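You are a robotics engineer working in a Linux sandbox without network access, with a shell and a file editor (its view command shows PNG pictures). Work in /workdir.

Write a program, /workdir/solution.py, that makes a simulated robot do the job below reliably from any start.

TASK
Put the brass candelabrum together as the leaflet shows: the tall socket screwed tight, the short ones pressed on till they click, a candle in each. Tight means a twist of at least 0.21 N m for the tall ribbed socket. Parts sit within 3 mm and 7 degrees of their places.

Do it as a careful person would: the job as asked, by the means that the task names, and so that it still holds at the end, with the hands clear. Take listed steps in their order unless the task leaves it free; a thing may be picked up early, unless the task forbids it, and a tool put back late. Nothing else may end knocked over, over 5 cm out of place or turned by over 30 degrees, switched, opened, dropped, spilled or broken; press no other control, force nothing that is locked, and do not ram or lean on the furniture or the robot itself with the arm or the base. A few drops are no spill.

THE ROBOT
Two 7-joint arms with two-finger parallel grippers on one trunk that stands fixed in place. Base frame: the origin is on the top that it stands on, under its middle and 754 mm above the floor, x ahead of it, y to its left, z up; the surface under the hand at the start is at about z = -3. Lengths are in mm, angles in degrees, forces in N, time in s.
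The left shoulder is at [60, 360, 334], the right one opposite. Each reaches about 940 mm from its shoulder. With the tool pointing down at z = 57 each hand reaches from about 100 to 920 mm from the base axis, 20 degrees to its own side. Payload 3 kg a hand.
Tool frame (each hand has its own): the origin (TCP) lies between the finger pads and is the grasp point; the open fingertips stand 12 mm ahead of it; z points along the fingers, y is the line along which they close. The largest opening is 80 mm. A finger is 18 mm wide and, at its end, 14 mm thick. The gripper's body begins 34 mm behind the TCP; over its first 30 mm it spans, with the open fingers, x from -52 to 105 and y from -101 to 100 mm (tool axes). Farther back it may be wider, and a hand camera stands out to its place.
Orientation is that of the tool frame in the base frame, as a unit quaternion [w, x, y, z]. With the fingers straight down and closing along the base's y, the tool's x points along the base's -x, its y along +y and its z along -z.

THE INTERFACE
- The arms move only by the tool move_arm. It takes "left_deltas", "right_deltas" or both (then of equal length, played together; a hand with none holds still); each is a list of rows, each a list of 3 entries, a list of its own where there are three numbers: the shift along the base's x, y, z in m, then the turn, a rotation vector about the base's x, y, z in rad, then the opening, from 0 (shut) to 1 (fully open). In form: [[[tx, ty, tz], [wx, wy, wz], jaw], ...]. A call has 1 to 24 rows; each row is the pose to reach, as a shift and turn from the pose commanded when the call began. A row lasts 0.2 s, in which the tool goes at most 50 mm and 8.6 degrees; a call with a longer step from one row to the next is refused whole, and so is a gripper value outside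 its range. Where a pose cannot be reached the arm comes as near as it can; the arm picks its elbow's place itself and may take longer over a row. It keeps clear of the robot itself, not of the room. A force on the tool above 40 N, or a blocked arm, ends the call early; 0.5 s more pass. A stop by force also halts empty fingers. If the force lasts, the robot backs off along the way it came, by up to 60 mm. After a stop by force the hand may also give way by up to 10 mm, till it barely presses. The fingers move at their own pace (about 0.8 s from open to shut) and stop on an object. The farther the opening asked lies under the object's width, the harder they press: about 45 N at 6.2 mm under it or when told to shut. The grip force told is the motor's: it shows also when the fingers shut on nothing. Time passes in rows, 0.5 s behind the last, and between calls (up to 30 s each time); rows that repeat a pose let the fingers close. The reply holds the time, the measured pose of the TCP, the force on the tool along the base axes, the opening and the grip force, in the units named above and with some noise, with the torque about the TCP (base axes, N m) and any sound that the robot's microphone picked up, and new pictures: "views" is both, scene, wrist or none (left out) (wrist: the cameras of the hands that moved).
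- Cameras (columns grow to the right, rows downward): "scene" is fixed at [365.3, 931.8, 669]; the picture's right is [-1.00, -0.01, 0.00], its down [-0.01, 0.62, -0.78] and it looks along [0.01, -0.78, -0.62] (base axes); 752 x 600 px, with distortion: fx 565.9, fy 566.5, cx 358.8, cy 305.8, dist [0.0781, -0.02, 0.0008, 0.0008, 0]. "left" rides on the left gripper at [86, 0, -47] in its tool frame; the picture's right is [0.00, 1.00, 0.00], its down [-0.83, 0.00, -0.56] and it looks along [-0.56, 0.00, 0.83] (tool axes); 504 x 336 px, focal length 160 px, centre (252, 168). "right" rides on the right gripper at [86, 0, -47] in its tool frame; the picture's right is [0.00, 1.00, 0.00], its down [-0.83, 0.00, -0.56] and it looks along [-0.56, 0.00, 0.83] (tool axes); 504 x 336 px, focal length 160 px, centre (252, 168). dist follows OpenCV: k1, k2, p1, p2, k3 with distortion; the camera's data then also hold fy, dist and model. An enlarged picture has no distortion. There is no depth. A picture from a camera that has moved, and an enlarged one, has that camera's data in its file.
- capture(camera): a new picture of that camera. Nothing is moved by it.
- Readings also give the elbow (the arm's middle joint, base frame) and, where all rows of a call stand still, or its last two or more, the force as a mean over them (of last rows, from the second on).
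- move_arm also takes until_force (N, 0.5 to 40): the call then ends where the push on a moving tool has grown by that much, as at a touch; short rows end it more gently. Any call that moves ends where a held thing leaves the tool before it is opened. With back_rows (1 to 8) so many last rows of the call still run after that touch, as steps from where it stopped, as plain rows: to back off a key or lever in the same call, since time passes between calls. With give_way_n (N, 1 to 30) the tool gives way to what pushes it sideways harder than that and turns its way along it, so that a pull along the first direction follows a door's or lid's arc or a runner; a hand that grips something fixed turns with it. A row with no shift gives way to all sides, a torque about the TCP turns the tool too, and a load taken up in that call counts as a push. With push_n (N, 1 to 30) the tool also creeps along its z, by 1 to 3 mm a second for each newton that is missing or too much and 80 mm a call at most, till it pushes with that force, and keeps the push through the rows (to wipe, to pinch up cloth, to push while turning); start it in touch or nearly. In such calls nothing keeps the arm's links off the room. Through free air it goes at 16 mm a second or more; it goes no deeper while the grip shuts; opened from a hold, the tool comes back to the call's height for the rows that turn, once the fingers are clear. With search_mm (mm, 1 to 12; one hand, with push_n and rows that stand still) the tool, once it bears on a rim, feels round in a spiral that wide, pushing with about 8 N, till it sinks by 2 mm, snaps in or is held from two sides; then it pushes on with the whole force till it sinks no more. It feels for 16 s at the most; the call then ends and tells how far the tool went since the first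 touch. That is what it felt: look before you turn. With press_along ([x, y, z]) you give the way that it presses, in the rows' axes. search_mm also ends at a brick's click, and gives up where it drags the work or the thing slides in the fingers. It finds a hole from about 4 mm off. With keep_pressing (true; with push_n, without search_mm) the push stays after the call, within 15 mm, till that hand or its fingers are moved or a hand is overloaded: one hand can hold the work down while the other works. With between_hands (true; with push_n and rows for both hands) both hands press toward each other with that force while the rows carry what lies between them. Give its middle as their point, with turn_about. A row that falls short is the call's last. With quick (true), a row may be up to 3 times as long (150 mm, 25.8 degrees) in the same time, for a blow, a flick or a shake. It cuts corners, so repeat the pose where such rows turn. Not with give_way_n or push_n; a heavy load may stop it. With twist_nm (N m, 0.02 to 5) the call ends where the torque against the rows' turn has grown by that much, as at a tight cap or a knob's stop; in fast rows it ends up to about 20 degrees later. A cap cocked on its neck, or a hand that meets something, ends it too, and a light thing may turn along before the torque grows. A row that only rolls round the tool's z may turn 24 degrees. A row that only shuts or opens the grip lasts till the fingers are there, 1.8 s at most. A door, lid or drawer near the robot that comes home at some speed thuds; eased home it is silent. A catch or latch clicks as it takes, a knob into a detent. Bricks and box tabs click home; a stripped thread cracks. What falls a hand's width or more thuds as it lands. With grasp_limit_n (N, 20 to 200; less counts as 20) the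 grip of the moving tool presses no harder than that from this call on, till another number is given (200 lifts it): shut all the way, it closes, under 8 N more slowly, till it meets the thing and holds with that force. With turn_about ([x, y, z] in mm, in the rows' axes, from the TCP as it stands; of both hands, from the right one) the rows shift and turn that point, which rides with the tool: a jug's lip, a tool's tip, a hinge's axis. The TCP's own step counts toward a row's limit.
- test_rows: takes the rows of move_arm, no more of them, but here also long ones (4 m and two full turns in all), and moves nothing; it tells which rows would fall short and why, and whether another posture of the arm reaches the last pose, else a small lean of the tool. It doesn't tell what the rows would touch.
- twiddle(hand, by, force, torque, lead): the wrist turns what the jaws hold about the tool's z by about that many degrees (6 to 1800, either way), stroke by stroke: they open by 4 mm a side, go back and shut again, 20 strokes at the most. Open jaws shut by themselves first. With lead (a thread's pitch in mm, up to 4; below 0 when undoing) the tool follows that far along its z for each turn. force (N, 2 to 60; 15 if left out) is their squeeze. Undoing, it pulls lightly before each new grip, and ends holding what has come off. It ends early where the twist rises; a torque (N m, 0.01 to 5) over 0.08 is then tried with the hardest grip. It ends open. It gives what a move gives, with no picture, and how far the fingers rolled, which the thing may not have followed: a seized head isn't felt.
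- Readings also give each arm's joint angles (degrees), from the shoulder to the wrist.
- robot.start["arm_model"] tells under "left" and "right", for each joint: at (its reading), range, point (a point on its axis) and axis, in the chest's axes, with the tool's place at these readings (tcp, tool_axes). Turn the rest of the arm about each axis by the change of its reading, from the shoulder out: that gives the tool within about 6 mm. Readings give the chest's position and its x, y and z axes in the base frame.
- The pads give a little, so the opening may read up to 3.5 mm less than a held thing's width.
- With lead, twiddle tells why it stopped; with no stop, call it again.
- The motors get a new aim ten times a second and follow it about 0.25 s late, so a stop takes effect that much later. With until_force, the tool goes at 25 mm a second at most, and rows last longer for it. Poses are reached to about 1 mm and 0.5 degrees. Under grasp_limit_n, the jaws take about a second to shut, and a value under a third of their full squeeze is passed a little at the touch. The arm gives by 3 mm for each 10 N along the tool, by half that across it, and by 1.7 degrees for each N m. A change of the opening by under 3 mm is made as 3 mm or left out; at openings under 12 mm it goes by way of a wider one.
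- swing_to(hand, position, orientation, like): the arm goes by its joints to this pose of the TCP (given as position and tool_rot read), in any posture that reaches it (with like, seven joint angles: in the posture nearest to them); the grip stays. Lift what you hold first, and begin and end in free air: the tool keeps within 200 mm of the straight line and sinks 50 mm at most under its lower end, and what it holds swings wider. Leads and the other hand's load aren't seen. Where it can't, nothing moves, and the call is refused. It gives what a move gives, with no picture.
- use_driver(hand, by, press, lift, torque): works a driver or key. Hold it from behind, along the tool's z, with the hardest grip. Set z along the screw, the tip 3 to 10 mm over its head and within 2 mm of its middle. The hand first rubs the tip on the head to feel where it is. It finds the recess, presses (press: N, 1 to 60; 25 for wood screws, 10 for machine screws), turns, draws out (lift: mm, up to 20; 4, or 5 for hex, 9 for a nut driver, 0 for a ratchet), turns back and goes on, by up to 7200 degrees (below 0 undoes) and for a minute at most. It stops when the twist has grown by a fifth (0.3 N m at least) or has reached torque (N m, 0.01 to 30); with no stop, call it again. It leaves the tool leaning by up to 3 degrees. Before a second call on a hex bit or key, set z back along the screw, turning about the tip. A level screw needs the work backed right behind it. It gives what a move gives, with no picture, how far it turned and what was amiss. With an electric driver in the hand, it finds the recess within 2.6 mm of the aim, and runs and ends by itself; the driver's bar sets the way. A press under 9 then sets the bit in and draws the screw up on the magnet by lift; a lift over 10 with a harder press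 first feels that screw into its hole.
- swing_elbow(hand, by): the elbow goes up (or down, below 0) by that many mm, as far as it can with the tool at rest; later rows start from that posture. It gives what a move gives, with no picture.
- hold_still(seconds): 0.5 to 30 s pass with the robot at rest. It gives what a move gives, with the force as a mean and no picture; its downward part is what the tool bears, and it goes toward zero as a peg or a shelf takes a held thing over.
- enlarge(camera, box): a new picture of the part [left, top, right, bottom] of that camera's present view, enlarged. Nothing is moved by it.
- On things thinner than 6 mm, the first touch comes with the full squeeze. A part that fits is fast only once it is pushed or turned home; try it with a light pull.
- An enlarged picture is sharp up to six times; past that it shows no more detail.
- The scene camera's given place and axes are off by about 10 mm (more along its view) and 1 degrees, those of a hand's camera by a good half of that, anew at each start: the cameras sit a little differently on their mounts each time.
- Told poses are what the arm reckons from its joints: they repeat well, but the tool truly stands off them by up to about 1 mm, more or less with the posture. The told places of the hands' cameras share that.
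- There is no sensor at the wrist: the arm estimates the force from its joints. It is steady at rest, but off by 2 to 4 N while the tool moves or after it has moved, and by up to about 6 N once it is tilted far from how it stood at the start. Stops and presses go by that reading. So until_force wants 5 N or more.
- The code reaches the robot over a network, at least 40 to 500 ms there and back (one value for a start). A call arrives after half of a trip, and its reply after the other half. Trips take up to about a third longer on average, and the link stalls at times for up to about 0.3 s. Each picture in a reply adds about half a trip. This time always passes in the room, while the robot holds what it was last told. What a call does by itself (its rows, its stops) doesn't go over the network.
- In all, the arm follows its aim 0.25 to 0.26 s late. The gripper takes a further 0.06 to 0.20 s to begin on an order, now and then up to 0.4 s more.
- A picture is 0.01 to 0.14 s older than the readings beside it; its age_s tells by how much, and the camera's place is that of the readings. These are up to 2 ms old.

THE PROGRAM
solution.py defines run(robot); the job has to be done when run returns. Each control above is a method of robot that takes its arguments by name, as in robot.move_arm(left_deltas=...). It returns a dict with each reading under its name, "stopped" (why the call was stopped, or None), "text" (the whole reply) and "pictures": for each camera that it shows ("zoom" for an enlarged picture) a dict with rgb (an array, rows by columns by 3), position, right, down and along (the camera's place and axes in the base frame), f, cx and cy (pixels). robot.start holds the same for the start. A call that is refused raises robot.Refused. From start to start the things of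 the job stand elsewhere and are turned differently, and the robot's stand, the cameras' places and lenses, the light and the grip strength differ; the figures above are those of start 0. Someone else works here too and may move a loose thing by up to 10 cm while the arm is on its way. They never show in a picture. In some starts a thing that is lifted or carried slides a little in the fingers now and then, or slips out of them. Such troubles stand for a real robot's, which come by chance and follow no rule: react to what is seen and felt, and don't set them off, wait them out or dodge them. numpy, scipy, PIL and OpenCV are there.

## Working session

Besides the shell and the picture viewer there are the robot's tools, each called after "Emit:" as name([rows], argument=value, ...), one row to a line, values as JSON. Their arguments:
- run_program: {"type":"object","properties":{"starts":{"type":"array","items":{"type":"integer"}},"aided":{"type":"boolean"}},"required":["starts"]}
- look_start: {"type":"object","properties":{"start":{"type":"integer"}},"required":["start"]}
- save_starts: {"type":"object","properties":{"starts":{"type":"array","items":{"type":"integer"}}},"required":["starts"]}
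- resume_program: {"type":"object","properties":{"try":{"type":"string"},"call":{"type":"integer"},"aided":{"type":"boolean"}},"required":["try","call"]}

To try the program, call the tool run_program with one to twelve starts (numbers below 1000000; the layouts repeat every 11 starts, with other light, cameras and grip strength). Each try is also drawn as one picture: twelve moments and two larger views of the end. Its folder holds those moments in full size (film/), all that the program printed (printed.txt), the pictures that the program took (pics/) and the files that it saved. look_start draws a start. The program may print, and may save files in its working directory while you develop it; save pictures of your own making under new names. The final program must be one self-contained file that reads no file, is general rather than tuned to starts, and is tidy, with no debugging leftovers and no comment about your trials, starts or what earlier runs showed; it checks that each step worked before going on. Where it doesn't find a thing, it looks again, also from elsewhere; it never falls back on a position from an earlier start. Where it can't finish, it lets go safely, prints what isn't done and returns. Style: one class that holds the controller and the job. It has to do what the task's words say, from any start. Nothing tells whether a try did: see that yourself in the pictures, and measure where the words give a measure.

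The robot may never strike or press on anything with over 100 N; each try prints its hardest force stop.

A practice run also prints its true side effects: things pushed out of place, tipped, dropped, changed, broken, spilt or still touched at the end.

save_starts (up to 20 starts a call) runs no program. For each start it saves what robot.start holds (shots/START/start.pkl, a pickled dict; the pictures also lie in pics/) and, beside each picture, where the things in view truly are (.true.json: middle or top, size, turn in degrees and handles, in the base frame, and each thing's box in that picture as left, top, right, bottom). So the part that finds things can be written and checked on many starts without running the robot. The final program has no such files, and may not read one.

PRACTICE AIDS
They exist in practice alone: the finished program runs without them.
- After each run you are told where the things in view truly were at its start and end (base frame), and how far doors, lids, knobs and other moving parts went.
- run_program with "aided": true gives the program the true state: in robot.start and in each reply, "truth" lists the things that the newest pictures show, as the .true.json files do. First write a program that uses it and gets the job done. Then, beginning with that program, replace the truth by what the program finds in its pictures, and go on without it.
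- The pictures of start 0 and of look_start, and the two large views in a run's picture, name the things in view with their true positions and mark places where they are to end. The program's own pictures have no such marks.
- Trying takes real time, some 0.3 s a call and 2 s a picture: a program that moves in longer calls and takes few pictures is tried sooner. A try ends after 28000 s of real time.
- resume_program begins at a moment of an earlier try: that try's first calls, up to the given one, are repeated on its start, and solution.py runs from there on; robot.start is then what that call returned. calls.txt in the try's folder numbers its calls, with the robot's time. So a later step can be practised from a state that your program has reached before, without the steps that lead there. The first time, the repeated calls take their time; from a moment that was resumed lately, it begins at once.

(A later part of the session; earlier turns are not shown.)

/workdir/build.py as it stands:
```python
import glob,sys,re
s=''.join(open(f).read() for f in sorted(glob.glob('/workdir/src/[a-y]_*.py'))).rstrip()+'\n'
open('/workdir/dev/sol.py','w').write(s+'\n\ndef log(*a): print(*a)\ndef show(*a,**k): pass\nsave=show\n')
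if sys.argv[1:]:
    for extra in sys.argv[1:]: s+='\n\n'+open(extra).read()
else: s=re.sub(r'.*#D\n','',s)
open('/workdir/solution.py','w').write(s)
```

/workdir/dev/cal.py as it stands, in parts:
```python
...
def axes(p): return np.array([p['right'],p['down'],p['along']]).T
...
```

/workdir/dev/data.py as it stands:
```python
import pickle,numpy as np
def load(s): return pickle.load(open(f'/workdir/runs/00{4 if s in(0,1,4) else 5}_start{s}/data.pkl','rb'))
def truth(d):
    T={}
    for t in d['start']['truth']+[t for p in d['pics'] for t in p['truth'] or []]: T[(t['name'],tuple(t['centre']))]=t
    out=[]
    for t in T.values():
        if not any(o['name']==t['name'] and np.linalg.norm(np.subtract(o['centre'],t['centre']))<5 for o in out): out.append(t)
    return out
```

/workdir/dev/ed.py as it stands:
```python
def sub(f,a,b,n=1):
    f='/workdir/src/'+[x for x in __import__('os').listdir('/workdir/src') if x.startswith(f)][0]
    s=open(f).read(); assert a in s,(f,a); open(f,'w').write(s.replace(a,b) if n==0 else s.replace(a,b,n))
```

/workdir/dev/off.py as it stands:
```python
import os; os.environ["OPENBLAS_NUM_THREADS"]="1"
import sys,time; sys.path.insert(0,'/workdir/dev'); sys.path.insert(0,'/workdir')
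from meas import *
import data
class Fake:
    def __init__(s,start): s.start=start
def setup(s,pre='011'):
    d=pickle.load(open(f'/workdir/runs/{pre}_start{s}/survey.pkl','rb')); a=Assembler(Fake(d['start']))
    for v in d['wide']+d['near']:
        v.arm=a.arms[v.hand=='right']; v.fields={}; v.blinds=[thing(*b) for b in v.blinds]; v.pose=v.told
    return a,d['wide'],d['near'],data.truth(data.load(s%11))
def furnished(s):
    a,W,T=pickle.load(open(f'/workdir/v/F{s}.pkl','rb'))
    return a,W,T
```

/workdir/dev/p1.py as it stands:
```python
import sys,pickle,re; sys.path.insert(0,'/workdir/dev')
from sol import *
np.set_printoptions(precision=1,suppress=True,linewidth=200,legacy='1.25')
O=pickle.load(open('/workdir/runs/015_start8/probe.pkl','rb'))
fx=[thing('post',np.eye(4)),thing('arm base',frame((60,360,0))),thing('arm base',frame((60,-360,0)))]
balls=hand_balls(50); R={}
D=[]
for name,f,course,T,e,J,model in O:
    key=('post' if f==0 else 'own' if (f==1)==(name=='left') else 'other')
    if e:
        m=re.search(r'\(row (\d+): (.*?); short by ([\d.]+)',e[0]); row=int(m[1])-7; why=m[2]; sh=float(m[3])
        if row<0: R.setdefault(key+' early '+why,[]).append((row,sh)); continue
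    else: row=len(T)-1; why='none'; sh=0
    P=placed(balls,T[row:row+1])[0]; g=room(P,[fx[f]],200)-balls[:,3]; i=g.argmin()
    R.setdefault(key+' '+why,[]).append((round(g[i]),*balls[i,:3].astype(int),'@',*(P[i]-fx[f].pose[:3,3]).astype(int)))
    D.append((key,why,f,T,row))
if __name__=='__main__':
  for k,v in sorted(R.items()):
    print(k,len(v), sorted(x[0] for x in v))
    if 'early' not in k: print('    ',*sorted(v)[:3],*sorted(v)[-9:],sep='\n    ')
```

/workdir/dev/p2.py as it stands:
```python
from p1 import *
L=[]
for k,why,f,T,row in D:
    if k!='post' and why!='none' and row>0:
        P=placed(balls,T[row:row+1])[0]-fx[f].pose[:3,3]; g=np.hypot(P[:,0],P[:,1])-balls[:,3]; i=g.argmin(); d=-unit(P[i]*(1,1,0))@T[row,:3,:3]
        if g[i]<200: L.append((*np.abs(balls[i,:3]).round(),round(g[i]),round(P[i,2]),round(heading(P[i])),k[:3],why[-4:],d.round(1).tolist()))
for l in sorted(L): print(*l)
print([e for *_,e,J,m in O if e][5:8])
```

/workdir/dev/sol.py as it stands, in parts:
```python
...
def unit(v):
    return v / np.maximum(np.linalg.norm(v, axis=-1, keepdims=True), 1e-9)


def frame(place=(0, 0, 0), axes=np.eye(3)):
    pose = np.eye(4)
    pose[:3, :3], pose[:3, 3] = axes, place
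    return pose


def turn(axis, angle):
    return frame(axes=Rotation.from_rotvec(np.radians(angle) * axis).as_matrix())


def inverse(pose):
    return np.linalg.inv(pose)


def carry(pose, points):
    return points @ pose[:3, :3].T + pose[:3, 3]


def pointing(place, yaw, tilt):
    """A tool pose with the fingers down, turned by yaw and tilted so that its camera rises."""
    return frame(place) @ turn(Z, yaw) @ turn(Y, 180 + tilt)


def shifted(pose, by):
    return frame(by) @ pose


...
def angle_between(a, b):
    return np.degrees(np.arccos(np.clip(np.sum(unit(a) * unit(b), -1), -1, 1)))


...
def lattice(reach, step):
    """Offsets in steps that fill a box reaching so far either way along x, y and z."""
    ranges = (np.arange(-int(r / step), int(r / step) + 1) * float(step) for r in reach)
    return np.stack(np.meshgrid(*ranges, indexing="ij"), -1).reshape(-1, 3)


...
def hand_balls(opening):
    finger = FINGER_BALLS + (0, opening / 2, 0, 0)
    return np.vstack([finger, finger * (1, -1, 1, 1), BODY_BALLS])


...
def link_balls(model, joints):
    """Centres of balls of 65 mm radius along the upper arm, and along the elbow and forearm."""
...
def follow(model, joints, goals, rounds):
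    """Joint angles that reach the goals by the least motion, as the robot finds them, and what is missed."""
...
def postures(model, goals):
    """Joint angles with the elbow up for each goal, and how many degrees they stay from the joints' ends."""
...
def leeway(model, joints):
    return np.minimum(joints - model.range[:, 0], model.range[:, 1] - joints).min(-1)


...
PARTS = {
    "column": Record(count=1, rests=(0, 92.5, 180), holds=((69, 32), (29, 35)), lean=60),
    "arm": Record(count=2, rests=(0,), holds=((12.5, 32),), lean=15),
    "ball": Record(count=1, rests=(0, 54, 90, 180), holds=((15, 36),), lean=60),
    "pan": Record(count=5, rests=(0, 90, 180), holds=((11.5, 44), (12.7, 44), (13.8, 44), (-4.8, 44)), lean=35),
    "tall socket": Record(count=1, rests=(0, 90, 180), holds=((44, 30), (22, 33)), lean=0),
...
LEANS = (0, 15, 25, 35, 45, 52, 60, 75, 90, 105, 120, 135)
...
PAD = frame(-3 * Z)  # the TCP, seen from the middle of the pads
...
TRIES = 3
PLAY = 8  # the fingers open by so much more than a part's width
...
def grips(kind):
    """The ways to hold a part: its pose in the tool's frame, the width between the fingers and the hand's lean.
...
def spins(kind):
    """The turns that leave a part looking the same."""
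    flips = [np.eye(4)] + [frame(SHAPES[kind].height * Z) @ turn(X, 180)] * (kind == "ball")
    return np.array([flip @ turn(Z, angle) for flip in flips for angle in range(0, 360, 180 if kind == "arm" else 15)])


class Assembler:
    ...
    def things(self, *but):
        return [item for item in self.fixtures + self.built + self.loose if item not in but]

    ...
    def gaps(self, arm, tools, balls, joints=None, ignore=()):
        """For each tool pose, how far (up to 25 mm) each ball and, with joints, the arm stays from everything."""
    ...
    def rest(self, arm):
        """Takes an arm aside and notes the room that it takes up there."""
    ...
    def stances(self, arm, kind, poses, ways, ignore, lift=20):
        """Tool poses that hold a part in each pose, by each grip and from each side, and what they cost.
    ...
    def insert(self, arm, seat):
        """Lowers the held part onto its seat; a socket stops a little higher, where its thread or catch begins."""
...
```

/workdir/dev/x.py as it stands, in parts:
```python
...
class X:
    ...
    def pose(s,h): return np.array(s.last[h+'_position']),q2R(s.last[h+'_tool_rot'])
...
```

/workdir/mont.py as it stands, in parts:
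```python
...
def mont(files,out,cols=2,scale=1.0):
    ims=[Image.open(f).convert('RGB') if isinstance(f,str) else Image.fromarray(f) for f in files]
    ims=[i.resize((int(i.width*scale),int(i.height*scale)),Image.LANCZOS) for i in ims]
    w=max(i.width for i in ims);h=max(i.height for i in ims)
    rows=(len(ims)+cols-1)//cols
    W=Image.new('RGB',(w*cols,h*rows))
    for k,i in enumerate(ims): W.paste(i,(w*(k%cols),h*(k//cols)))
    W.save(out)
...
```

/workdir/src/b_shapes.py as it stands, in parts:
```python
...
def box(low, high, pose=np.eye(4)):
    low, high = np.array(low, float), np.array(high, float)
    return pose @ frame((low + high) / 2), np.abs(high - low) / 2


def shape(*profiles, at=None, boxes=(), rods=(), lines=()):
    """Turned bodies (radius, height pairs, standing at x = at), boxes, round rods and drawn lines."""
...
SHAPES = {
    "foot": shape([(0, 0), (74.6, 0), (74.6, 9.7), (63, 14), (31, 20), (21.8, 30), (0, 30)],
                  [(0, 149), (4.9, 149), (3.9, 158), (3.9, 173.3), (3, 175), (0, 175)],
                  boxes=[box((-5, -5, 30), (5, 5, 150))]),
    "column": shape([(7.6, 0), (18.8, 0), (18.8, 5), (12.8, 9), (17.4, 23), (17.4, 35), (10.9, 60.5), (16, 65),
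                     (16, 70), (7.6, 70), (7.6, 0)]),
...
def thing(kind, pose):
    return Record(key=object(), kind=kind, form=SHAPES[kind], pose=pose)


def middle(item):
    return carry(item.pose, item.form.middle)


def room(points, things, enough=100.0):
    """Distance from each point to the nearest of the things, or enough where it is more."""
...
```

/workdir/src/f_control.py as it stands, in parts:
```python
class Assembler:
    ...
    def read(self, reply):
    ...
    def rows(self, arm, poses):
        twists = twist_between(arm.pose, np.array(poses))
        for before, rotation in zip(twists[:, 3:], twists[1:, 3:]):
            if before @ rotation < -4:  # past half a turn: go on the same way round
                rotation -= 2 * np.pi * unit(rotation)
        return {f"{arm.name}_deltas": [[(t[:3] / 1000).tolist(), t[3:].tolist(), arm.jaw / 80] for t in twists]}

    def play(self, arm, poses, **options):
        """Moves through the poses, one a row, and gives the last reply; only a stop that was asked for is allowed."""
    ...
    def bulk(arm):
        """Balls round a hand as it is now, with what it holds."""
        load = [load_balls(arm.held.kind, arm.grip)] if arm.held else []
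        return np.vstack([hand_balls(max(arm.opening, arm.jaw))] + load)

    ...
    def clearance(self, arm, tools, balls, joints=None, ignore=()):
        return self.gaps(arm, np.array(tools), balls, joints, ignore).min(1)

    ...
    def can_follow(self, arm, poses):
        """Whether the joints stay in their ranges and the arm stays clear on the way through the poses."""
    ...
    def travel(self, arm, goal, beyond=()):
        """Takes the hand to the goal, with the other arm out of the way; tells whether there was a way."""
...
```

```bash
cd /workdir/dev; cat > why.py <<'E'
from off import *
sol.log=lambda*a:0
def prep(s,crown=True):
    a,W,T=furnished(s)
    for i in a.things(): i.form=SHAPES[i.kind]
    for arm in a.arms: arm.joints=postures(arm.model,arm.rest[None])[0][0]; arm.pose=arm.rest
    if crown: a.built+=[thing('arm',a.foot.pose@frame(h*Z)@turn(Z,y)) for h,y in((100,0),(116,90))]
    return a
def why(a,it,n=5):
    ways=grips(it.kind)
    for arm in a.arms:
        tools,cost=(p[0] for p in a.stances(arm,it.kind,[it.pose],ways,[it])); L=[]
        print(arm.name,'finite',np.isfinite(cost).sum(),'min %.1f'%cost.min())
        for w,way in enumerate(ways):
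            T=tools[w]; ok=angle_between(T[:,:3,2],-Z)<66
            if way.skew: ok&=(it.pose@spins(it.kind))[:,2,1]>.97
            T=T[ok]
            if not len(T): continue
            balls=hand_balls(way.width+PLAY); J,sp=postures(arm.model,T); G=a.gaps(arm,T,balls,J,[it])
            for t,j,s,g in zip(T,J,sp,G): L.append((min(g.min(),s-1),t,j,s,g,way,balls))
        L.sort(key=lambda l:-l[0])
        for m,t,j,s,g,way,balls in [l for l in L if l[3]>-1][:n]:
            out=[]
            for i in np.argsort(g)[:3]:
                if i<len(balls):
                    p=carry(t,balls[i,:3]); th=min(a.things(it)+[b for o in a.arms if o is not arm for b in o.body],key=lambda x:room(p,[x])); out.append('%.1f %s %s'%(g[i],balls[i,:3].round().astype(int),getattr(th,'kind','ARM')))
                else: out.append('%.1f link%d'%(g[i],i-len(balls)))
            print('  tilt %.0f lean %d w%d c%.1f z'%(angle_between(t[:3,2],-Z),way.lean,way.width,way.cost),t[:3,2].round(1),'x',t[:3,0].round(1),'spare %.0f'%s,j.round().astype(int),'|'.join(out))
if __name__=='__main__':
    for arg in sys.argv[1:]:
        s,x,y=map(int,arg.split(',')); a=prep(s); it=min(a.loose,key=lambda i:np.linalg.norm(middle(i)[:2]-(x,y))); a.loose=[i for i in a.loose if i.kind in('pan','short socket','candle') or i is it]; print('==',s,it.kind,middle(it),it.pose[:3,2]); why(a,it,3)
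E
python3 why.py 4,164,330 4,129,-272 6,173,292 7,158,427 7,169,298 9,60,-232 1,84,-217
```

```text
== 4 pan [163.81 330.12   5.4 ] [-0.34 -0.01  0.94]
left finite 0 min inf
  tilt 58 lean 75 w44 c2.4 z [-0.7  0.5 -0.5] x [-0.5  0.1  0.8] spare 10 [ 29  24  -2 164  -7  51  12] -8.8 [-38  -8 -62] tray|-8.5 [ 92 -12 -62] arm guard|-8.2 [ 92  12 -62] arm guard
  tilt 58 lean 75 w44 c2.9 z [-0.7  0.5 -0.5] x [-0.5  0.1  0.8] spare 10 [ 29  24  -2 164  -7  51  12] -9.0 [ 92 -12 -62] arm guard|-8.5 [ 92  12 -62] arm guard|-7.8 [-38  -8 -62] tray
  tilt 58 lean 75 w44 c1.9 z [-0.7  0.5 -0.5] x [-0.5  0.1  0.8] spare 10 [ 29  24  -2 164  -8  51  12] -9.9 [-38  -8 -62] tray|-8.2 [ 92 -12 -62] arm guard|-7.8 [ 92  12 -62] arm guard
right finite 0 min inf
  tilt 56 lean 75 w44 c1.9 z [-0.8  0.2 -0.6] x [-0.6  0.1  0.8] spare 35 [51 64 26 81 41 54 47] -10.2 [ 92  12 -62] arm guard|-7.0 [ 92 -12 -62] arm guard|-6.8 [-38  -8 -62] tray
  tilt 56 lean 75 w44 c2.4 z [-0.8  0.2 -0.6] x [-0.6  0.1  0.8] spare 35 [51 64 26 82 41 54 47] -10.8 [ 92  12 -62] arm guard|-7.2 [ 92 -12 -62] arm guard|-5.6 [-38  -8 -62] tray
  tilt 36 lean 52 w44 c2.3 z [-0.4  0.4 -0.8] x [ 0.8 -0.3 -0.6] spare 45 [  54   54   28   99   34   20 -117] -11.0 [ 92  12 -62] tray|-8.5 [-38   8 -62] arm guard|-7.2 [-38  -8 -62] arm guard
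== 4 pan [ 128.56 -271.92   -2.29] [-0.  0.  1.]
left finite 0 min inf
  tilt 35 lean 35 w44 c0.9 z [-0.1 -0.6 -0.8] x [ 0.2  0.8 -0.6] spare 15 [ 53  52  31 121  12 -18 -50] -8.9 [ 92 -12 -62] table|-8.9 [ 92  12 -62] table|-7.8 [ -6 -36   3] arm base
  tilt 35 lean 35 w44 c1.4 z [-0.1 -0.6 -0.8] x [ 0.2  0.8 -0.6] spare 15 [ 53  52  32 121  12 -18 -50] -9.0 [ -6 -36   8] arm base|-7.8 [ -6 -36   3] arm base|-7.7 [ 92 -12 -62] table
  tilt 35 lean 35 w44 c1.9 z [-0.1 -0.6 -0.8] x [ 0.2  0.8 -0.6] spare 15 [ 53  52  32 121  12 -18 -50] -10.1 [ -6 -36   8] arm base|-7.8 [ -6 -36   3] arm base|-6.6 [ 92 -12 -62] table
right finite 0 min inf
  tilt 60 lean 60 w44 c1.5 z [ 0.  -0.9 -0.5] x [-0.  -0.5  0.9] spare 12 [ 79  27  -5 162 -16  50   0] -11.9 [ 6 36  3] arm base|-11.0 [ 6 36  8] arm guard|-11.0 [ 6 30  8] arm guard
  tilt 60 lean 60 w44 c2.0 z [ 0.  -0.9 -0.5] x [-0.  -0.5  0.9] spare 12 [ 79  27  -5 162 -16  51   0] -12.2 [ 6 36  8] arm guard|-11.9 [ 6 36  3] arm base|-11.2 [ 6 30  8] arm guard
  tilt 52 lean 52 w44 c1.8 z [-0.6 -0.6 -0.6] x [-0.4 -0.4  0.8] spare 8 [ 47  22   1 166   3  44   0] -12.8 [ 92 -12 -62] arm guard|-12.5 [  0 -80 -64] short socket|-11.0 [  0 -88 -49] short socket
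== 6 pan [173.35 291.74   9.3 ] [ 0. -0.  1.]
left finite 0 min inf
  tilt 52 lean 52 w44 c2.3 z [-0.8 -0.  -0.6] x [-0.6 -0.   0.8] spare 9 [ 11  19   5 165  16  48   1] 3.0 [-6 36  8] tray|3.0 [-6 30  8] tray|3.1 [ -6 -30   8] tray
  tilt 52 lean 52 w44 c1.8 z [-0.8 -0.  -0.6] x [-0.6 -0.   0.8] spare 9 [ 11  19   5 165  16  47   1] 1.9 [-6 36  8] tray|1.9 [-6 30  8] tray|2.0 [ -6 -30   8] tray
  tilt 52 lean 52 w44 c1.3 z [-0.8 -0.  -0.6] x [-0.6 -0.   0.8] spare 9 [ 11  20   5 165  16  47   1] 0.7 [-6 36  8] tray|0.7 [-6 30  8] tray|0.8 [ -6 -30   8] tray
right finite 0 min inf
  tilt 25 lean 25 w44 c1.6 z [-0.4 -0.  -0.9] x [ 0.9  0.  -0.4] spare 49 [  65   50   12   92   20   48 -121] 0.7 link5|3.5 [  6 -36   8] tray|3.5 [  6 -30   8] tray
  tilt 25 lean 25 w44 c1.1 z [-0.4 -0.  -0.9] x [ 0.9  0.  -0.4] spare 49 [  65   50   12   92   20   48 -121] 0.6 link5|2.4 [  6 -36   8] tray|2.4 [  6 -30   8] tray
  tilt 25 lean 25 w44 c0.6 z [-0.4 -0.  -0.9] x [ 0.9  0.  -0.4] spare 48 [  65   51   12   92   20   48 -121] 0.6 link5|1.2 [  6 -36   8] tray|1.2 [  6 -30   8] tray
== 7 pan [158.32 427.03   8.9 ] [ 0. -0.  1.]
left finite 0 min inf
  tilt 52 lean 52 w44 c1.3 z [-0.7 -0.4 -0.6] x [-0.5 -0.3  0.8] spare 8 [-31  19  -1 166  -2  47   0] -4.8 [ 92 -12 -62] arm guard|-3.3 [-38  -8 -62] pan|-2.8 [ 92  12 -62] arm guard
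  tilt 52 lean 52 w44 c1.8 z [-0.7 -0.4 -0.6] x [-0.5 -0.3  0.8] spare 8 [-31  19  -1 166  -2  47   0] -4.8 [ 92 -12 -62] arm guard|-2.8 [ 92  12 -62] arm guard|-2.4 [-38  -8 -62] pan
  tilt 52 lean 52 w44 c2.3 z [-0.7 -0.4 -0.6] x [-0.5 -0.3  0.8] spare 8 [-31  19  -1 166  -2  47   0] -4.8 [ 92 -12 -62] arm guard|-2.8 [ 92  12 -62] arm guard|-1.6 [-38  -8 -62] pan
right finite 0 min inf
  tilt 45 lean 45 w44 c1.1 z [-0.7  0.2 -0.7] x [-0.7  0.2  0.7] spare 15 [67 84 20 35 26 68 73] -20.2 [ 92 -12 -62] arm guard|-12.5 [  6 -36   8] arm guard|-12.5 link8
  tilt 45 lean 45 w44 c1.6 z [-0.7  0.2 -0.7] x [-0.7  0.2  0.7] spare 15 [66 84 20 35 26 68 73] -20.2 [ 92 -12 -62] arm guard|-12.5 [  6 -36   8] arm guard|-11.1 link8
  tilt 45 lean 45 w44 c2.1 z [-0.7  0.2 -0.7] x [-0.7  0.2  0.7] spare 15 [66 84 20 36 26 68 73] -20.2 [ 92 -12 -62] arm guard|-12.5 [  6 -36   8] arm guard|-9.9 link8
== 7 pan [169.16 297.81   8.39] [0. 0. 1.]
left finite 0 min inf
  tilt 52 lean 52 w44 c1.3 z [-0.8  0.2 -0.6] x [-0.6  0.2  0.8] spare 9 [ 20  20   2 165   7  47   0] -0.2 [ 92  12 -62] arm guard|0.4 [-6 36  8] tray|0.4 [-6 30  8] tray
  tilt 52 lean 52 w44 c1.8 z [-0.8  0.2 -0.6] x [-0.6  0.2  0.8] spare 9 [ 20  19   2 165   7  47   0] -0.2 [ 92  12 -62] arm guard|1.6 [-6 36  8] tray|1.6 [-6 30  8] tray
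  tilt 52 lean 52 w44 c2.3 z [-0.8  0.2 -0.6] x [-0.6  0.2  0.8] spare 9 [ 20  19   2 165   7  48   0] -0.2 [ 92  12 -62] arm guard|2.7 [-6 36  8] tray|2.7 [-6 30  8] tray
right finite 0 min inf
  tilt 52 lean 52 w44 c1.3 z [-0.8 -0.2 -0.6] x [-0.6 -0.2  0.8] spare 28 [60 71 16 59 26 86 45] -4.5 [ 92  12 -62] arm guard|-4.0 [ 6 36  8] arm guard|-1.0 [ 0 36  8] arm guard
  tilt 52 lean 52 w44 c1.8 z [-0.8 -0.2 -0.6] x [-0.6 -0.2  0.8] spare 29 [60 70 16 59 26 86 45] -4.5 [ 92  12 -62] arm guard|-4.0 [ 6 36  8] arm guard|-1.0 [ 0 36  8] arm guard
  tilt 52 lean 52 w44 c2.3 z [-0.8 -0.2 -0.6] x [-0.6 -0.2  0.8] spare 29 [60 70 16 59 26 86 45] -4.5 [ 92  12 -62] arm guard|-4.0 [ 6 36  8] arm guard|-1.0 [ 0 36  8] arm guard
== 9 short socket [  60.31 -231.79   12.83] [-0.63  0.78  0.  ]
left finite 0 min inf
  tilt 30 lean 180 w48 c5.0 z [-0.3 -0.4 -0.9] x [ 0.5  0.7 -0.5] spare 25 [ 53  47  37 126  27  -8 -78] -7.8 link5|-4.3 [ 92  12 -62] tray|-1.3 [-6 38  8] arm base
  tilt 30 lean 180 w44 c3.0 z [-0.4 -0.3 -0.9] x [ 0.7  0.5 -0.5] spare 38 [  55   44   35  123   37    5 -100] -8.5 [  0  88 -49] arm guard|-7.8 [  0  80 -64] arm guard|-6.8 [  0  77 -49] arm guard
  tilt 15 lean 180 w52 c5.0 z [-0.  -0.3 -1. ] x [ 0.1  1.  -0.3] spare 36 [ 87  38   3 125   3   3  -9] -9.2 [-38   8 -62] arm guard|-7.2 [-38  -8 -62] arm guard|-4.0 [-38   8 -82] arm guard
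right finite 0 min inf
  tilt 55 lean 35 w30 c0.9 z [ 0.5 -0.6 -0.6] x [ 0.4 -0.4  0.8] spare 11 [117  22  -6 163 -18  49  -1] -2.4 [  0  88 -49] arm base|-0.5 [   0    0 -225] post|1.9 [-38  -8 -62] table
  tilt 40 lean 52 w30 c1.3 z [ 0.2 -0.6 -0.8] x [ 0.6 -0.5  0.6] spare 3 [103  14  -4 171 -12  35 -23] -2.9 [ -6 -30   8] table|-1.3 [ -6 -23   8] table|0.3 [  0 -30   8] table
  tilt 40 lean 52 w30 c1.8 z [ 0.2 -0.6 -0.8] x [ 0.6 -0.5  0.6] spare 2 [102  14  -4 172 -13  34 -23] -2.9 [ -6 -30   8] table|-1.3 [ -6 -23   8] table|0.3 [  0 -30   8] table
== 1 short socket [  84.17 -216.8    10.6 ] [-0.95  0.32  0.  ]
left finite 0 min inf
  tilt 45 lean 180 w52 c5.0 z [-0.6 -0.3 -0.7] x [-0.6 -0.3  0.7] spare 52 [ 44  47  37 119  54  23  46] -4.6 [-38  -8 -62] pan|-3.1 [-38   8 -62] pan|0.4 [ -6 -40   3] tray
  tilt 15 lean 180 w52 c5.0 z [-0.2 -0.2 -1. ] x [ 0.7  0.6 -0.3] spare 45 [ 73  37  14 124  18  12 -73] -5.0 [ 6 40  8] tray|-3.4 [ 0 40  8] tray|-2.2 [ 6 34  8] tray
  tilt 15 lean 180 w48 c5.0 z [-0.1 -0.2 -1. ] x [ 0.5  0.8 -0.3] spare 39 [ 74  37  13 126  15   6 -54] -5.0 [ 6 38  8] tray|-4.3 [ 6 32  8] tray|-3.5 [ 0 38  8] tray
right finite 0 min inf
  tilt 45 lean 180 w48 c5.0 z [ 0.5 -0.5 -0.7] x [ 0.5 -0.5  0.7] spare 5 [110  17 -10 169 -32  38   1] -3.7 [  0  88 -49] arm base|-3.3 [ -6 -50 -21] short socket|-3.2 [ -3 -47 -29] short socket
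  tilt 45 lean 180 w52 c5.0 z [-0.6 -0.3 -0.7] x [-0.6 -0.3  0.7] spare 4 [ 49  17  11 170  34  38  -1] -4.6 [-38  -8 -62] pan|-3.1 [-38   8 -62] pan|0.4 [ -6 -40   3] tray
  tilt 45 lean 180 w52 c5.0 z [ 0.3 -0.6 -0.7] x [ 0.3 -0.6  0.7] spare 6 [102  17  -7 168 -22  39   0] -6.2 [ -6 -40   8] tray|-5.0 [ -3 -49 -29] short socket|-3.3 [   0    0 -225] post
```

```bash
cd /workdir/dev; ls ../runs/014_start2/film ../runs/014_start2/pics | head -30; cat ../runs/014_start2/film/*.json 2>/dev/null | head -5; python3 - <<'E'
from off import *
a,W,T=furnished(0)
m=a.arms[0].model
for k,v in vars(m).items(): print(k,np.round(v,2).tolist())
E
```

```text
../runs/014_start2/film:
00_0s.png
01_25s.png
02_78s.png
03_112s.png
04_143s.png
05_185s.png
06_231s.png
07_292s.png
08_363s.png
09_590s.png
10_730s.png
11_865s.png

../runs/014_start2/pics:
000_left.json
000_left.png
000_right.json
000_right.png
000_scene.json
000_scene.png
009_zoom.json
009_zoom.png
010_zoom.json
010_zoom.png
011_zoom.json
011_zoom.png
012_zoom.json
012_zoom.png
013_zoom.json
at [4.68, 5.6, 1.02, 119.46, -0.14, 54.94, 5.78]
range [[-164.0, 164.0], [-99.0, 99.0], [-164.0, 164.0], [6.0, 174.0], [-164.0, 164.0], [-33.0, 179.0], [-209.0, 119.0]]
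point [[60.0, 360.0, 0.0], [60.0, 360.0, 0.0], [90.7, 357.5, 314.5], [172.4, 349.3, 306.5], [532.3, 313.2, 153.4], [532.3, 313.2, 153.4], [619.9, 304.4, 46.4]]
axis [[0.0, 0.0, -1.0], [0.08, 1.0, 0.0], [-0.1, 0.01, -1.0], [0.1, 1.0, -0.0], [-0.81, 0.08, 0.57], [0.1, 0.99, 0.0], [0.0, -0.0, 1.0]]
slides [0.0, 0.0, 0.0, 0.0, 0.0, 0.0, 0.0]
tcp [619.9, 304.4, -53.6]
tool_axes [[-1.0, -0.0, 0.0], [-0.0, 1.0, 0.0], [0.0, 0.0, -1.0]]
chest [[1.0, 0.0, 0.0, -0.0], [0.0, 1.0, 0.0, -0.0], [0.0, 0.0, 1.0, 334.0], [0.0, 0.0, 0.0, 1.0]]
```

View /workdir/runs/014_start2/film.png

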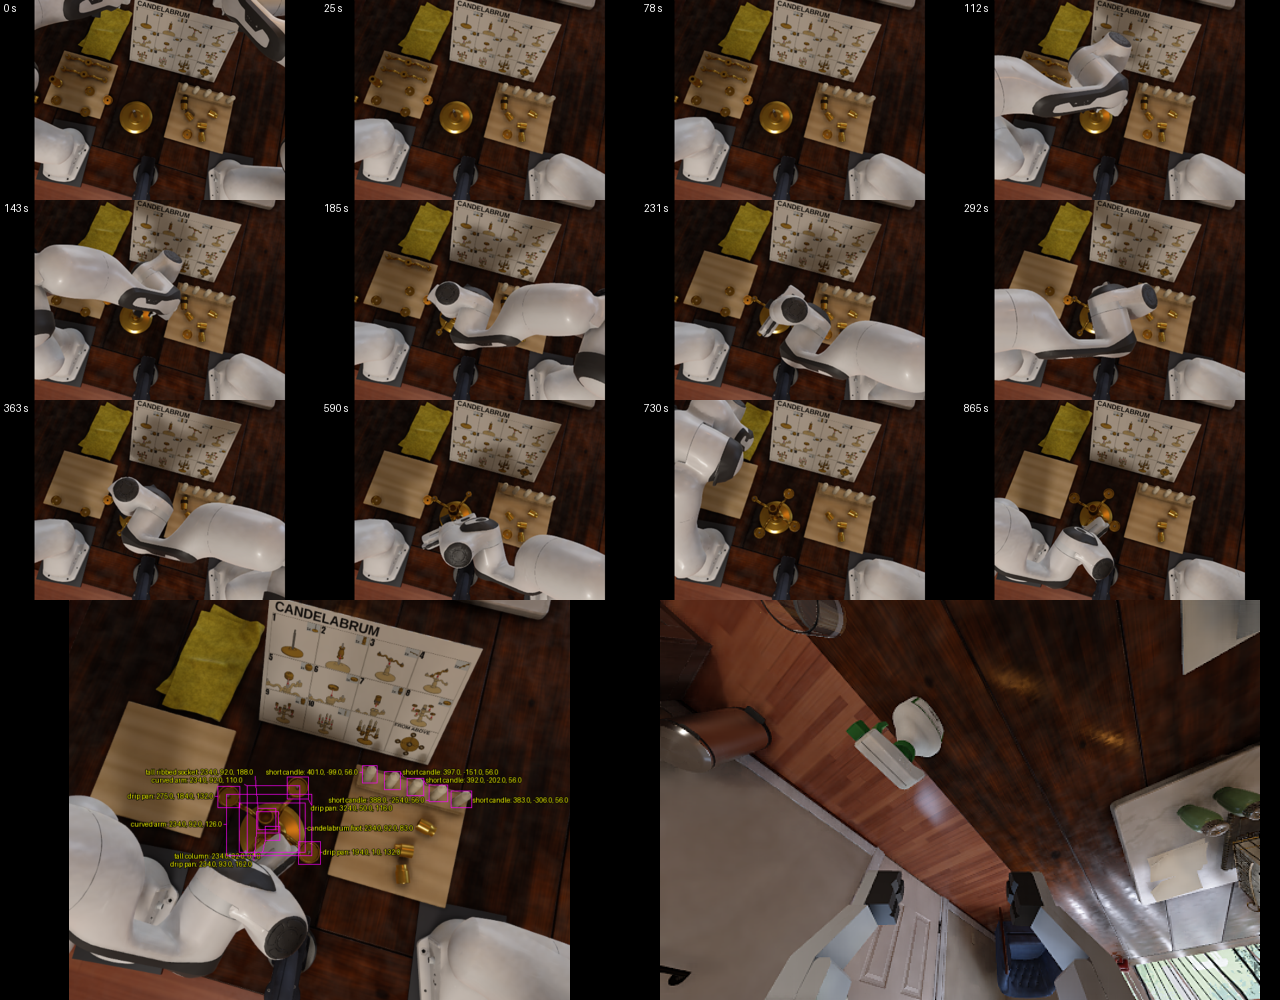

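```bash
cd /workdir; python3 - <<'E'
import sys; sys.path.insert(0,'dev')
from ed import sub
sub('d_','''    lower = [points[3] + s * axes[3] for s in (-45, 45)] + [points[4] + s * forearm for s in (250, 330)]
    lower += [points[4] + s * forearm + t * axes[5] for s in (0, 80, 160) for t in (-50, 50)]
''','''    lower = [points[3] + s * axes[3] for s in (-45, 45)] + [points[4] + s * forearm for s in (0, 160, 250, 330)]
    lower += [points[4] + s * forearm + bulge * inward for s, bulge in ((0, 70), (80, 70), (160, 55))]
''')
sub('d_','''    upper = [points[1] + s * axes[1]''','''    inward = -axes[5] * np.sign(model.axis[5, 1] * model.point[0, 1])
    upper = [points[1] + s * axes[1]''')
sub('d_','''[(92, y, -62, 21) for y in (-12, 12)] + [(72, 0, -84, 16), (50, 0, -96, 16)]
''','''[(x, y, z, 15) for x, z in ((86, -57), (95, -70)) for y in (-9, 9)]
                      + [(72, 0, -84, 16), (50, 0, -96, 16)]
''')
sub('b_','''boxes=[box((-155, -97, 0), (40, 97, 55))]''','''boxes=[box((-155, -97, 0), (15, 97, 25)), box((-155, -82, 0), (0, 82, 60))]''')
sub('b_','(97, 0), (97, 334)','(96, 0), (96, 334)')
E
python3 build.py dev/dbg.py; cd dev; python3 p2.py | awk '$1>50 || ($1>4 && $1<10)' | cut -c1-70 | grep -v row; python3 - <<'E'
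from off import *
import json
print(furnished(0)[0].arms[1].model.axis.round(1))
from PIL import Image
ims=[]
for s in (0,6):
    im=Image.open(f'/workdir/runs/011_start{s}/pics/000_scene.png'); ims+=[np.array(im.crop((60,100,330,280)).resize((540,360),Image.BICUBIC)),np.array(im.crop((480,320,750,500)).resize((540,360),Image.BICUBIC))]
mont.mont([np.clip(i*1.6,0,255).astype(np.uint8) for i in ims],'/workdir/v/a.png',2)
E
```

```text
6.0 36.0 8.0 86 25 21 own body [0.5, 0.2, 0.8]
6.0 36.0 8.0 92 27 -6 own body [0.5, -0.5, 0.7]
6.0 36.0 8.0 93 45 -52 own body [0.5, 0.3, 0.8]
6.0 36.0 8.0 100 41 -9 own body [0.3, -0.7, 0.7]
6.0 36.0 8.0 102 98 15 oth body [0.7, -0.3, 0.7]
6.0 36.0 8.0 103 135 21 oth  arm [0.6, 0.5, 0.6]
86.0 9.0 57.0 82 119 -76 own body [0.6, -0.6, 0.5]
86.0 9.0 57.0 98 126 -38 own body [0.4, -0.5, 0.8]
95.0 9.0 70.0 85 78 -107 own body [0.5, 0.9, 0.1]
95.0 9.0 70.0 85 219 -109 oth  arm [0.4, 0.9, 0.1]
95.0 9.0 70.0 88 101 -38 oth  arm [0.5, 0.9, 0.0]
95.0 9.0 70.0 88 167 91 oth body [0.8, -0.6, 0.2]
95.0 9.0 70.0 91 111 -19 oth body [0.6, 0.8, -0.1]
95.0 9.0 70.0 91 162 58 oth body [0.7, -0.7, 0.1]
95.0 9.0 70.0 92 106 -12 oth body [0.6, 0.8, 0.0]
95.0 9.0 70.0 92 123 -4 oth body [0.7, 0.7, 0.1]
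95.0 9.0 70.0 93 107 7 oth body [0.9, -0.5, 0.1]
95.0 9.0 70.0 94 226 -21 oth  arm [0.8, -0.5, 0.4]
95.0 9.0 70.0 95 89 -47 oth body [0.6, 0.8, 0.0]
95.0 9.0 70.0 95 91 -14 oth body [1.0, -0.1, -0.0]
95.0 9.0 70.0 95 94 72 own der) [0.9, -0.5, -0.0]
95.0 9.0 70.0 95 96 -19 oth body [0.7, 0.7, 0.0]
95.0 9.0 70.0 95 97 -5 own body [0.7, -0.7, -0.0]
95.0 9.0 70.0 96 102 -3 oth body [0.9, 0.5, 0.1]
95.0 9.0 70.0 96 134 13 oth body [0.9, 0.0, 0.4]
95.0 9.0 70.0 97 111 30 oth body [0.5, 0.9, -0.0]
95.0 9.0 70.0 97 130 70 oth body [0.8, -0.3, 0.5]
95.0 9.0 70.0 98 105 64 oth body [0.9, 0.4, 0.0]
95.0 9.0 70.0 99 86 45 oth body [0.9, -0.4, -0.0]
95.0 9.0 70.0 100 88 57 own body [1.0, -0.2, -0.0]
95.0 9.0 70.0 100 90 -34 oth body [0.8, 0.5, 0.0]
95.0 9.0 70.0 100 98 42 own body [1.0, -0.0, -0.0]
95.0 9.0 70.0 103 203 95 oth  arm [0.4, -0.9, 0.0]
95.0 9.0 70.0 121 197 -33 oth  arm [0.6, -0.8, -0.3]
[[ 0.   0.   1. ]
 [-0.1  1.   0. ]
 [ 0.   0.   1. ]
 [-0.2  1.   0. ]
 [ 0.8  0.1 -0.6]
 [-0.2  1.   0. ]
 [ 0.   0.  -1. ]]
```

View /workdir/v/a.png

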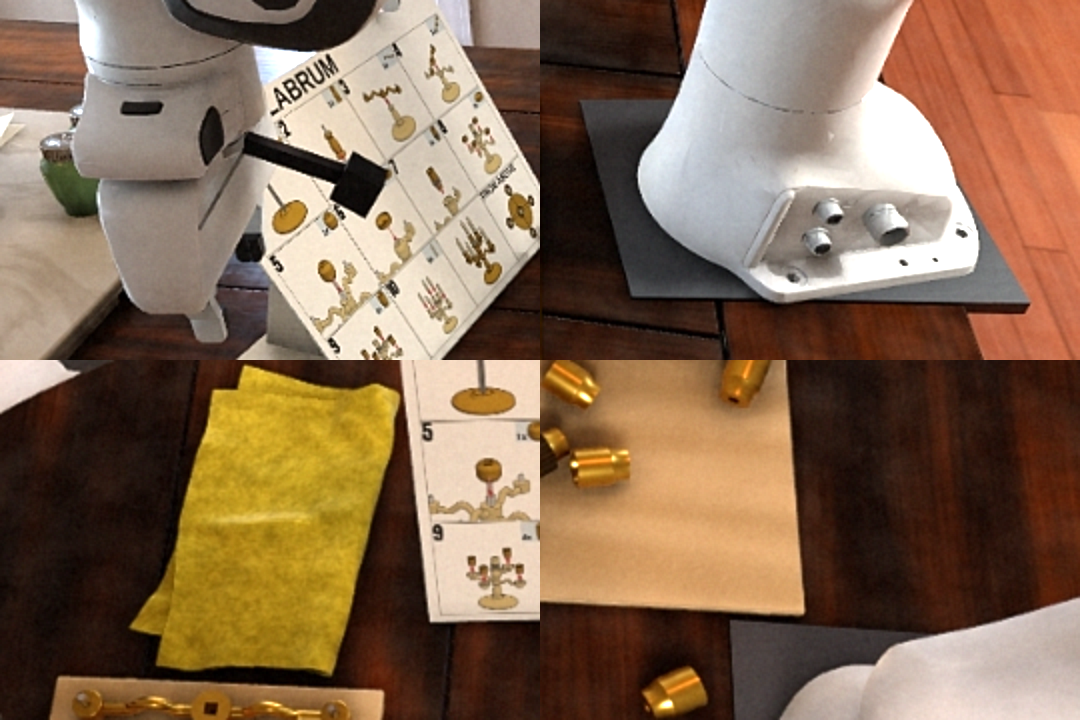

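```bash
cd /workdir; python3 - <<'E'
import sys; sys.path.insert(0,'dev')
from ed import sub
sub('e_','''def grips(kind):
    """The ways to hold a part: its pose in the tool's frame, the width between the fingers and the hand's lean.

    A skew grip lets a lying part swivel as it likes, so it serves only to carry it with the same side up.
    """
    form = SHAPES[kind]
    pad = PAD @ frame(min(form.radius - 13.5, 0) * Z)  # a thin part lies nearer to the fingertips
    ways = [Record(pose=inverse(pointing(height * Z, 0, lean) @ pad), width=width, lean=abs(lean), skew=False,
                   cost=0.5 * rank + abs(lean) / 40)
            for rank, (height, width) in enumerate(PARTS[kind].holds) for lean in LEANS + tuple(-a for a in LEANS[1:])]
    if "socket" in kind:
        for yaw, tilt in product((yaw for yaw in range(0, 360, 15) if yaw % 180 != 90), range(-45, 46, 15)):
            tool = frame(form.middle) @ turn(X, -90) @ pointing((0, 0, 0), yaw, tilt) @ PAD
''','''def grips(kind, variant=0):
    """The ways to hold a part: its pose in the tool's frame, the width between the fingers and the hand's lean.

    A skew grip lets a lying part swivel as it likes, so it serves only to carry it with the same side up.
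    The variants are turned and shifted a little, for narrow spots.
    """
    form, ways = SHAPES[kind], []
    spin, tip, aside, up = np.random.default_rng(variant).uniform(-1, 1, 4) * (7.5, 6, 4.5, 3) * bool(variant)
    pad = PAD @ frame(min(form.radius - 13.5, 0) * Z)  # a thin part lies nearer to the fingertips
    for (rank, (height, width)), lean in product(enumerate(PARTS[kind].holds), LEANS + tuple(-a for a in LEANS[1:])):
        tool = turn(Z, spin) @ pointing((aside, 0, height + up * min(abs(lean) / 35, 1)), 0, lean + tip) @ pad
        ways.append(Record(pose=inverse(tool), width=width, lean=abs(lean), skew=False, cost=rank / 2 + abs(lean) / 40))
    if "socket" in kind:
        for yaw, tilt in product((yaw for yaw in range(0, 360, 15) if yaw % 180 != 90), range(-45, 46, 15)):
            tool = frame(form.middle) @ turn(X, -90) @ pointing(up * Z, yaw + spin, tilt + tip) @ PAD
''')
E
python3 build.py dev/dbg.py; cd dev; sed -i 's/    ways=grips(it.kind)/    ways=[w for v in range(int(os.environ.get("V",1))) for w in grips(it.kind,v)]/; s/print(arm.name,.finite.,np.isfinite(cost).sum(),.min %.1f.%cost.min())/print(arm.name,"finite",np.isfinite(cost).sum(),"min %.1f"%cost.min(),round(time.process_time()))\n        if np.isfinite(cost).any(): continue/' why.py;  V=25 python3 why.py 4,164,330 4,129,-272 6,173,292 7,158,427 7,169,298 9,60,-232 1,84,-217 2,286,237 | cut -c1-220 | awk '/^  tilt/{n++; if(n>1) next} !/^  tilt/{n=0} {print}'
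```

```text
== 4 pan [163.81 330.12   5.4 ] [-0.34 -0.01  0.94]
left finite 0 min inf 2
  tilt 56 lean 75 w44 c1.9 z [-0.7  0.4 -0.6] x [-0.6  0.1  0.8] spare 9 [ 25  22  -2 165  -5  49  10] -4.5 [ 86   9 -57] arm guard|-4.0 [ 86  -9 -57] arm guard|-4.0 [-38  -8 -62] tray
right finite 0 min inf 13
  tilt 56 lean 75 w44 c1.9 z [-0.7  0.4 -0.6] x [-0.6  0.1  0.8] spare 38 [46 61 32 91 46 40 43] -4.5 [ 86   9 -57] arm guard|-4.0 [ 86  -9 -57] arm guard|-4.0 [-38  -8 -62] tray
== 4 pan [ 128.56 -271.92   -2.29] [-0.  0.  1.]
left finite 0 min inf 27
  tilt 35 lean 35 w44 c1.9 z [-0.2 -0.6 -0.8] x [ 0.3  0.8 -0.6] spare 16 [ 49  53  36 121  15 -17 -59] -1.9 [ 86  -9 -57] table|-1.9 [ 86   9 -57] table|1.2 [ -6 -36   8] arm guard
right finite 0 min inf 41
  tilt 52 lean 52 w44 c1.3 z [-0.1 -0.8 -0.6] x [-0.1 -0.6  0.8] spare 8 [ 72  23  -5 166 -14  43   1] -4.5 [ 86   9 -57] arm guard|-4.0 [ 6 36  8] arm guard|-2.8 [ 6 30  8] arm guard
== 6 pan [173.35 291.74   9.3 ] [ 0. -0.  1.]
left finite 1 min 14.9 54
right finite 46 min 5.0 57
== 7 pan [158.32 427.03   8.9 ] [ 0. -0.  1.]
left finite 3 min 11.8 59
right finite 0 min inf 62
  tilt 44 lean 45 w44 c2.6 z [-0.7  0.2 -0.7] x [-0.7  0.2  0.7] spare 16 [66 83 21 39 26 63 74] -10.8 [ 86  -9 -57] arm guard|-10.1 [-38   8 -62] pan|-9.5 [ 95  -9 -70] arm guard
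== 7 pan [169.16 297.81   8.39] [0. 0. 1.]
left finite 9 min 10.0 74
right finite 9 min 7.3 77
== 9 short socket [  60.31 -231.79   12.83] [-0.63  0.78  0.  ]
left finite 23 min 8.8 78
right finite 32 min 7.8 79
== 1 short socket [  84.17 -216.8    10.6 ] [-0.95  0.32  0.  ]
left finite 2 min 9.8 80
right finite 0 min inf 81
  tilt 41 lean 180 w52 c5.0 z [-0.6 -0.3 -0.8] x [-0.7 -0.3  0.7] spare 2 [ 50  15  12 172  39  34  -3] 1.1 [-38  -8 -62] pan|1.7 [ -6 -40   3] tray|1.9 [-38   8 -62] pan
== 2 pan [285.88 236.55   8.04] [-0.02 -0.39  0.92]
left finite 154 min 6.4 104
right finite 177 min 4.6 107
```

```bash
cd /workdir; sed -n '672,676p' runs/014_start8/calls.txt | cut -c1-500; grep -h "\] off" runs/014*/log.txt | sed 's/.*off //' | tr -d '[]' | awk '{s+=$1*$1+$2*$2;n++; printf "%.1f ", sqrt($1*$1+$2*$2)} END{print "rms",sqrt(s/n)}';  grep -h "\] end" runs/014*/log.txt | sed 's/.*end //' | tr -d '[]' | awk '{s+=$1*$1+$2*$2;n++; printf "%.1f ", sqrt($1*$1+$2*$2)} END{print "rms",sqrt(s/n)}'; grep -h "commanded" runs/0*/log.txt runs/0*/printed.txt | head -3 | cut -c1-900
```

```text
672 1052.4 s move_arm
673 1053.9 s move_arm
674 1055.1 s move_arm
675 1055.5 s test_rows
676 1058.5 s move_arm
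0.6 0.4 0.9 0.5 0.1 0.1 0.9 0.2 0.1 0.2 0.4 0.4 0.4 0.3 0.5 0.3 0.6 0.6 0.2 0.3 0.4 0.5 0.2 0.5 0.7 0.3 0.5 0.4 0.7 0.1 0.1 1.1 0.6 rms 0.496985
0.4 0.7 0.8 0.5 0.8 0.5 0.3 0.3 0.1 0.4 0.2 0.5 0.2 0.3 0.7 0.7 0.2 0.4 0.1 0.7 0.4 1.2 0.2 0.4 0.9 0.4 0.3 0.4 0.3 0.4 0.3 0.5 0.3 rms 0.501174
   >> move_arm {'stopped in row 5 (left hand)': 'the held thing left the tool; the commanded pose is now the measured one'}
STOP stopped in row 5 (left hand): the held thing left the tool; the commanded pose is now the measured one
   >> move_arm {'stopped in row 4 (left hand)': "the force on the tool changed by as much as was asked; the commanded pose now lies on the row's line, as far along as the tool got"}
```

```bash
cd /workdir; python3 - <<'E'
import sys; sys.path.insert(0,'dev')
from ed import sub
sub('b_','''(70, 0, 8.5), (88, 0, 8)])''','''(70, 0, 9), (88, 0, 9)])''')
sub('b_','''BOSS = [(0, 0), (11.9, 0), (11.9, 16)''','''BOSS = [(0, 2), (11.9, 2), (11.9, 16)''')
sub('e_','TRIES = 3','TRIES = 6')
# control
sub('f_','''resting=False, body=[]))''','''resting=False, body=[],
                                    barred=None))''')
sub('f_','''        self.loose, self.built = [], []
''','''        self.loose, self.built, self.clicked = [], [], False
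''')
sub('f_','''                arm.opening = reply[f"{arm.name}_opening"]
''','''                arm.opening = reply[f"{arm.name}_opening"]
        self.clicked |= any(sound in str(reply.get("heard")) for sound in ("snap", "click"))
''')
sub('f_','''            reply = self.read(self.robot.move_arm(**self.rows(arm, poses[first:first + 24]), **options))
''','''            some = poses[first:first + 24]
            reply = self.read(self.robot.move_arm(**self.rows(arm, some), **options))
''')
sub('f_','''for key in reply):
                raise''','''for key in reply) and apart(arm.pose, some[-1]) > 3.5:
                raise''')
sub('a_','''def line(a, b''','''def apart(a, b):
    return np.linalg.norm(a[:3, 3] - b[:3, 3])


def line(a, b''')
sub('f_','''        balls = self.bulk(arm)
        least = min(2, self.clearance(arm, [arm.pose, goal], balls).min() - 1)
''','''        balls = self.bulk(arm)
        least = min(2, self.clearance(arm, [arm.pose, goal], balls).min() - 1)
''')
sub('f_','''        joints = [arm.joints[None]]
        for pose in poses:''','''        if poses[-1] is arm.barred:
            return False
        joints = [arm.joints[None]]
        for pose in poses:''')
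sub('f_','''        return not any("would fall short" in key for key in reply)
''','''        if "no clear posture" in reply["text"] and poses[-1] is not arm.rest:
            arm.barred = poses[-1]
        return not any("would fall short" in key for key in reply)
''')
sub('f_','''    def rest(self, arm):
        """Takes an arm aside and notes the room that it takes up there."""
        if not arm.resting:
            between = pointing((450, 330 * arm.side, 380), 0, 0)
            if not (self.travel(arm, arm.rest) or self.travel(arm, between) and self.travel(arm, arm.rest)):
                raise RuntimeError(f"the {arm.name} arm finds no way out")
            centres = np.vstack([*np.concatenate(link_balls(arm.model, arm.joints[None]), 1),
                                 carry(arm.pose, lattice((50, 50, 0), 50) - 50 * Z)])
            arm.body = [Record(form=shape(rods=[(centre, centre, 80) for centre in centres]), pose=np.eye(4))]
            arm.resting = True
''','''    def back_off(self, arm):
        """Moves the hand a step, in the direction in which it gains the most room."""
        goals = np.array([shifted(arm.pose, 25 * way) for way in unit(lattice((1, 1, 1), 1)) if way.any()])
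        joints = follow(arm.model, np.tile(arm.joints, (len(goals), 1)), goals, 4)[0]
        gaps = np.c_[self.gaps(arm, goals, self.bulk(arm), joints), 2 * leeway(arm.model, joints)]
        least = min(2, self.clearance(arm, [arm.pose], self.bulk(arm))[0] - 1)
        for goal in goals[np.argsort(np.exp(-gaps / 8).sum(1) - goals[:, 2, 3] / 100)]:
            poses = line(arm.pose, goal, 4)
            if self.clearance(arm, poses, self.bulk(arm)).min() > least and self.can_follow(arm, poses):
                self.play(arm, poses, until_force=12)
                return

    def rest(self, arm):
        """Takes an arm aside and notes the room that it takes up there."""
        for attempt in range(TRIES):
            if arm.resting:
                return
            if attempt and not self.travel(arm, pointing((450, 330 * arm.side, 380), 0, 0)):
                self.back_off(arm)
            arm.resting = self.travel(arm, arm.rest)
            centres = np.vstack([*np.concatenate(link_balls(arm.model, arm.joints[None]), 1),
                                 carry(arm.pose, lattice((50, 50, 0), 50) - 50 * Z)])
            arm.body = [Record(form=shape(rods=[(centre, centre, 80) for centre in centres]), pose=np.eye(4))]
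        raise RuntimeError(f"the {arm.name} arm finds no way out")
''')
E
grep -n "def travel" -A12 src/f_control.py
```

```text
157:    def travel(self, arm, goal, beyond=()):
158-        """Takes the hand to the goal, with the other arm out of the way; tells whether there was a way."""
159-        for other in self.arms:
160-            if other is not arm and goal is not arm.rest:
161-                self.rest(other)
162-        self.raise_elbow(arm)
163-        poses = self.route(arm, goal, beyond)
164-        if poses:
165-            arm.resting = False
166-            self.play(arm, poses)
167-        return bool(poses)
168-
169-    def raise_elbow(self, arm):
```

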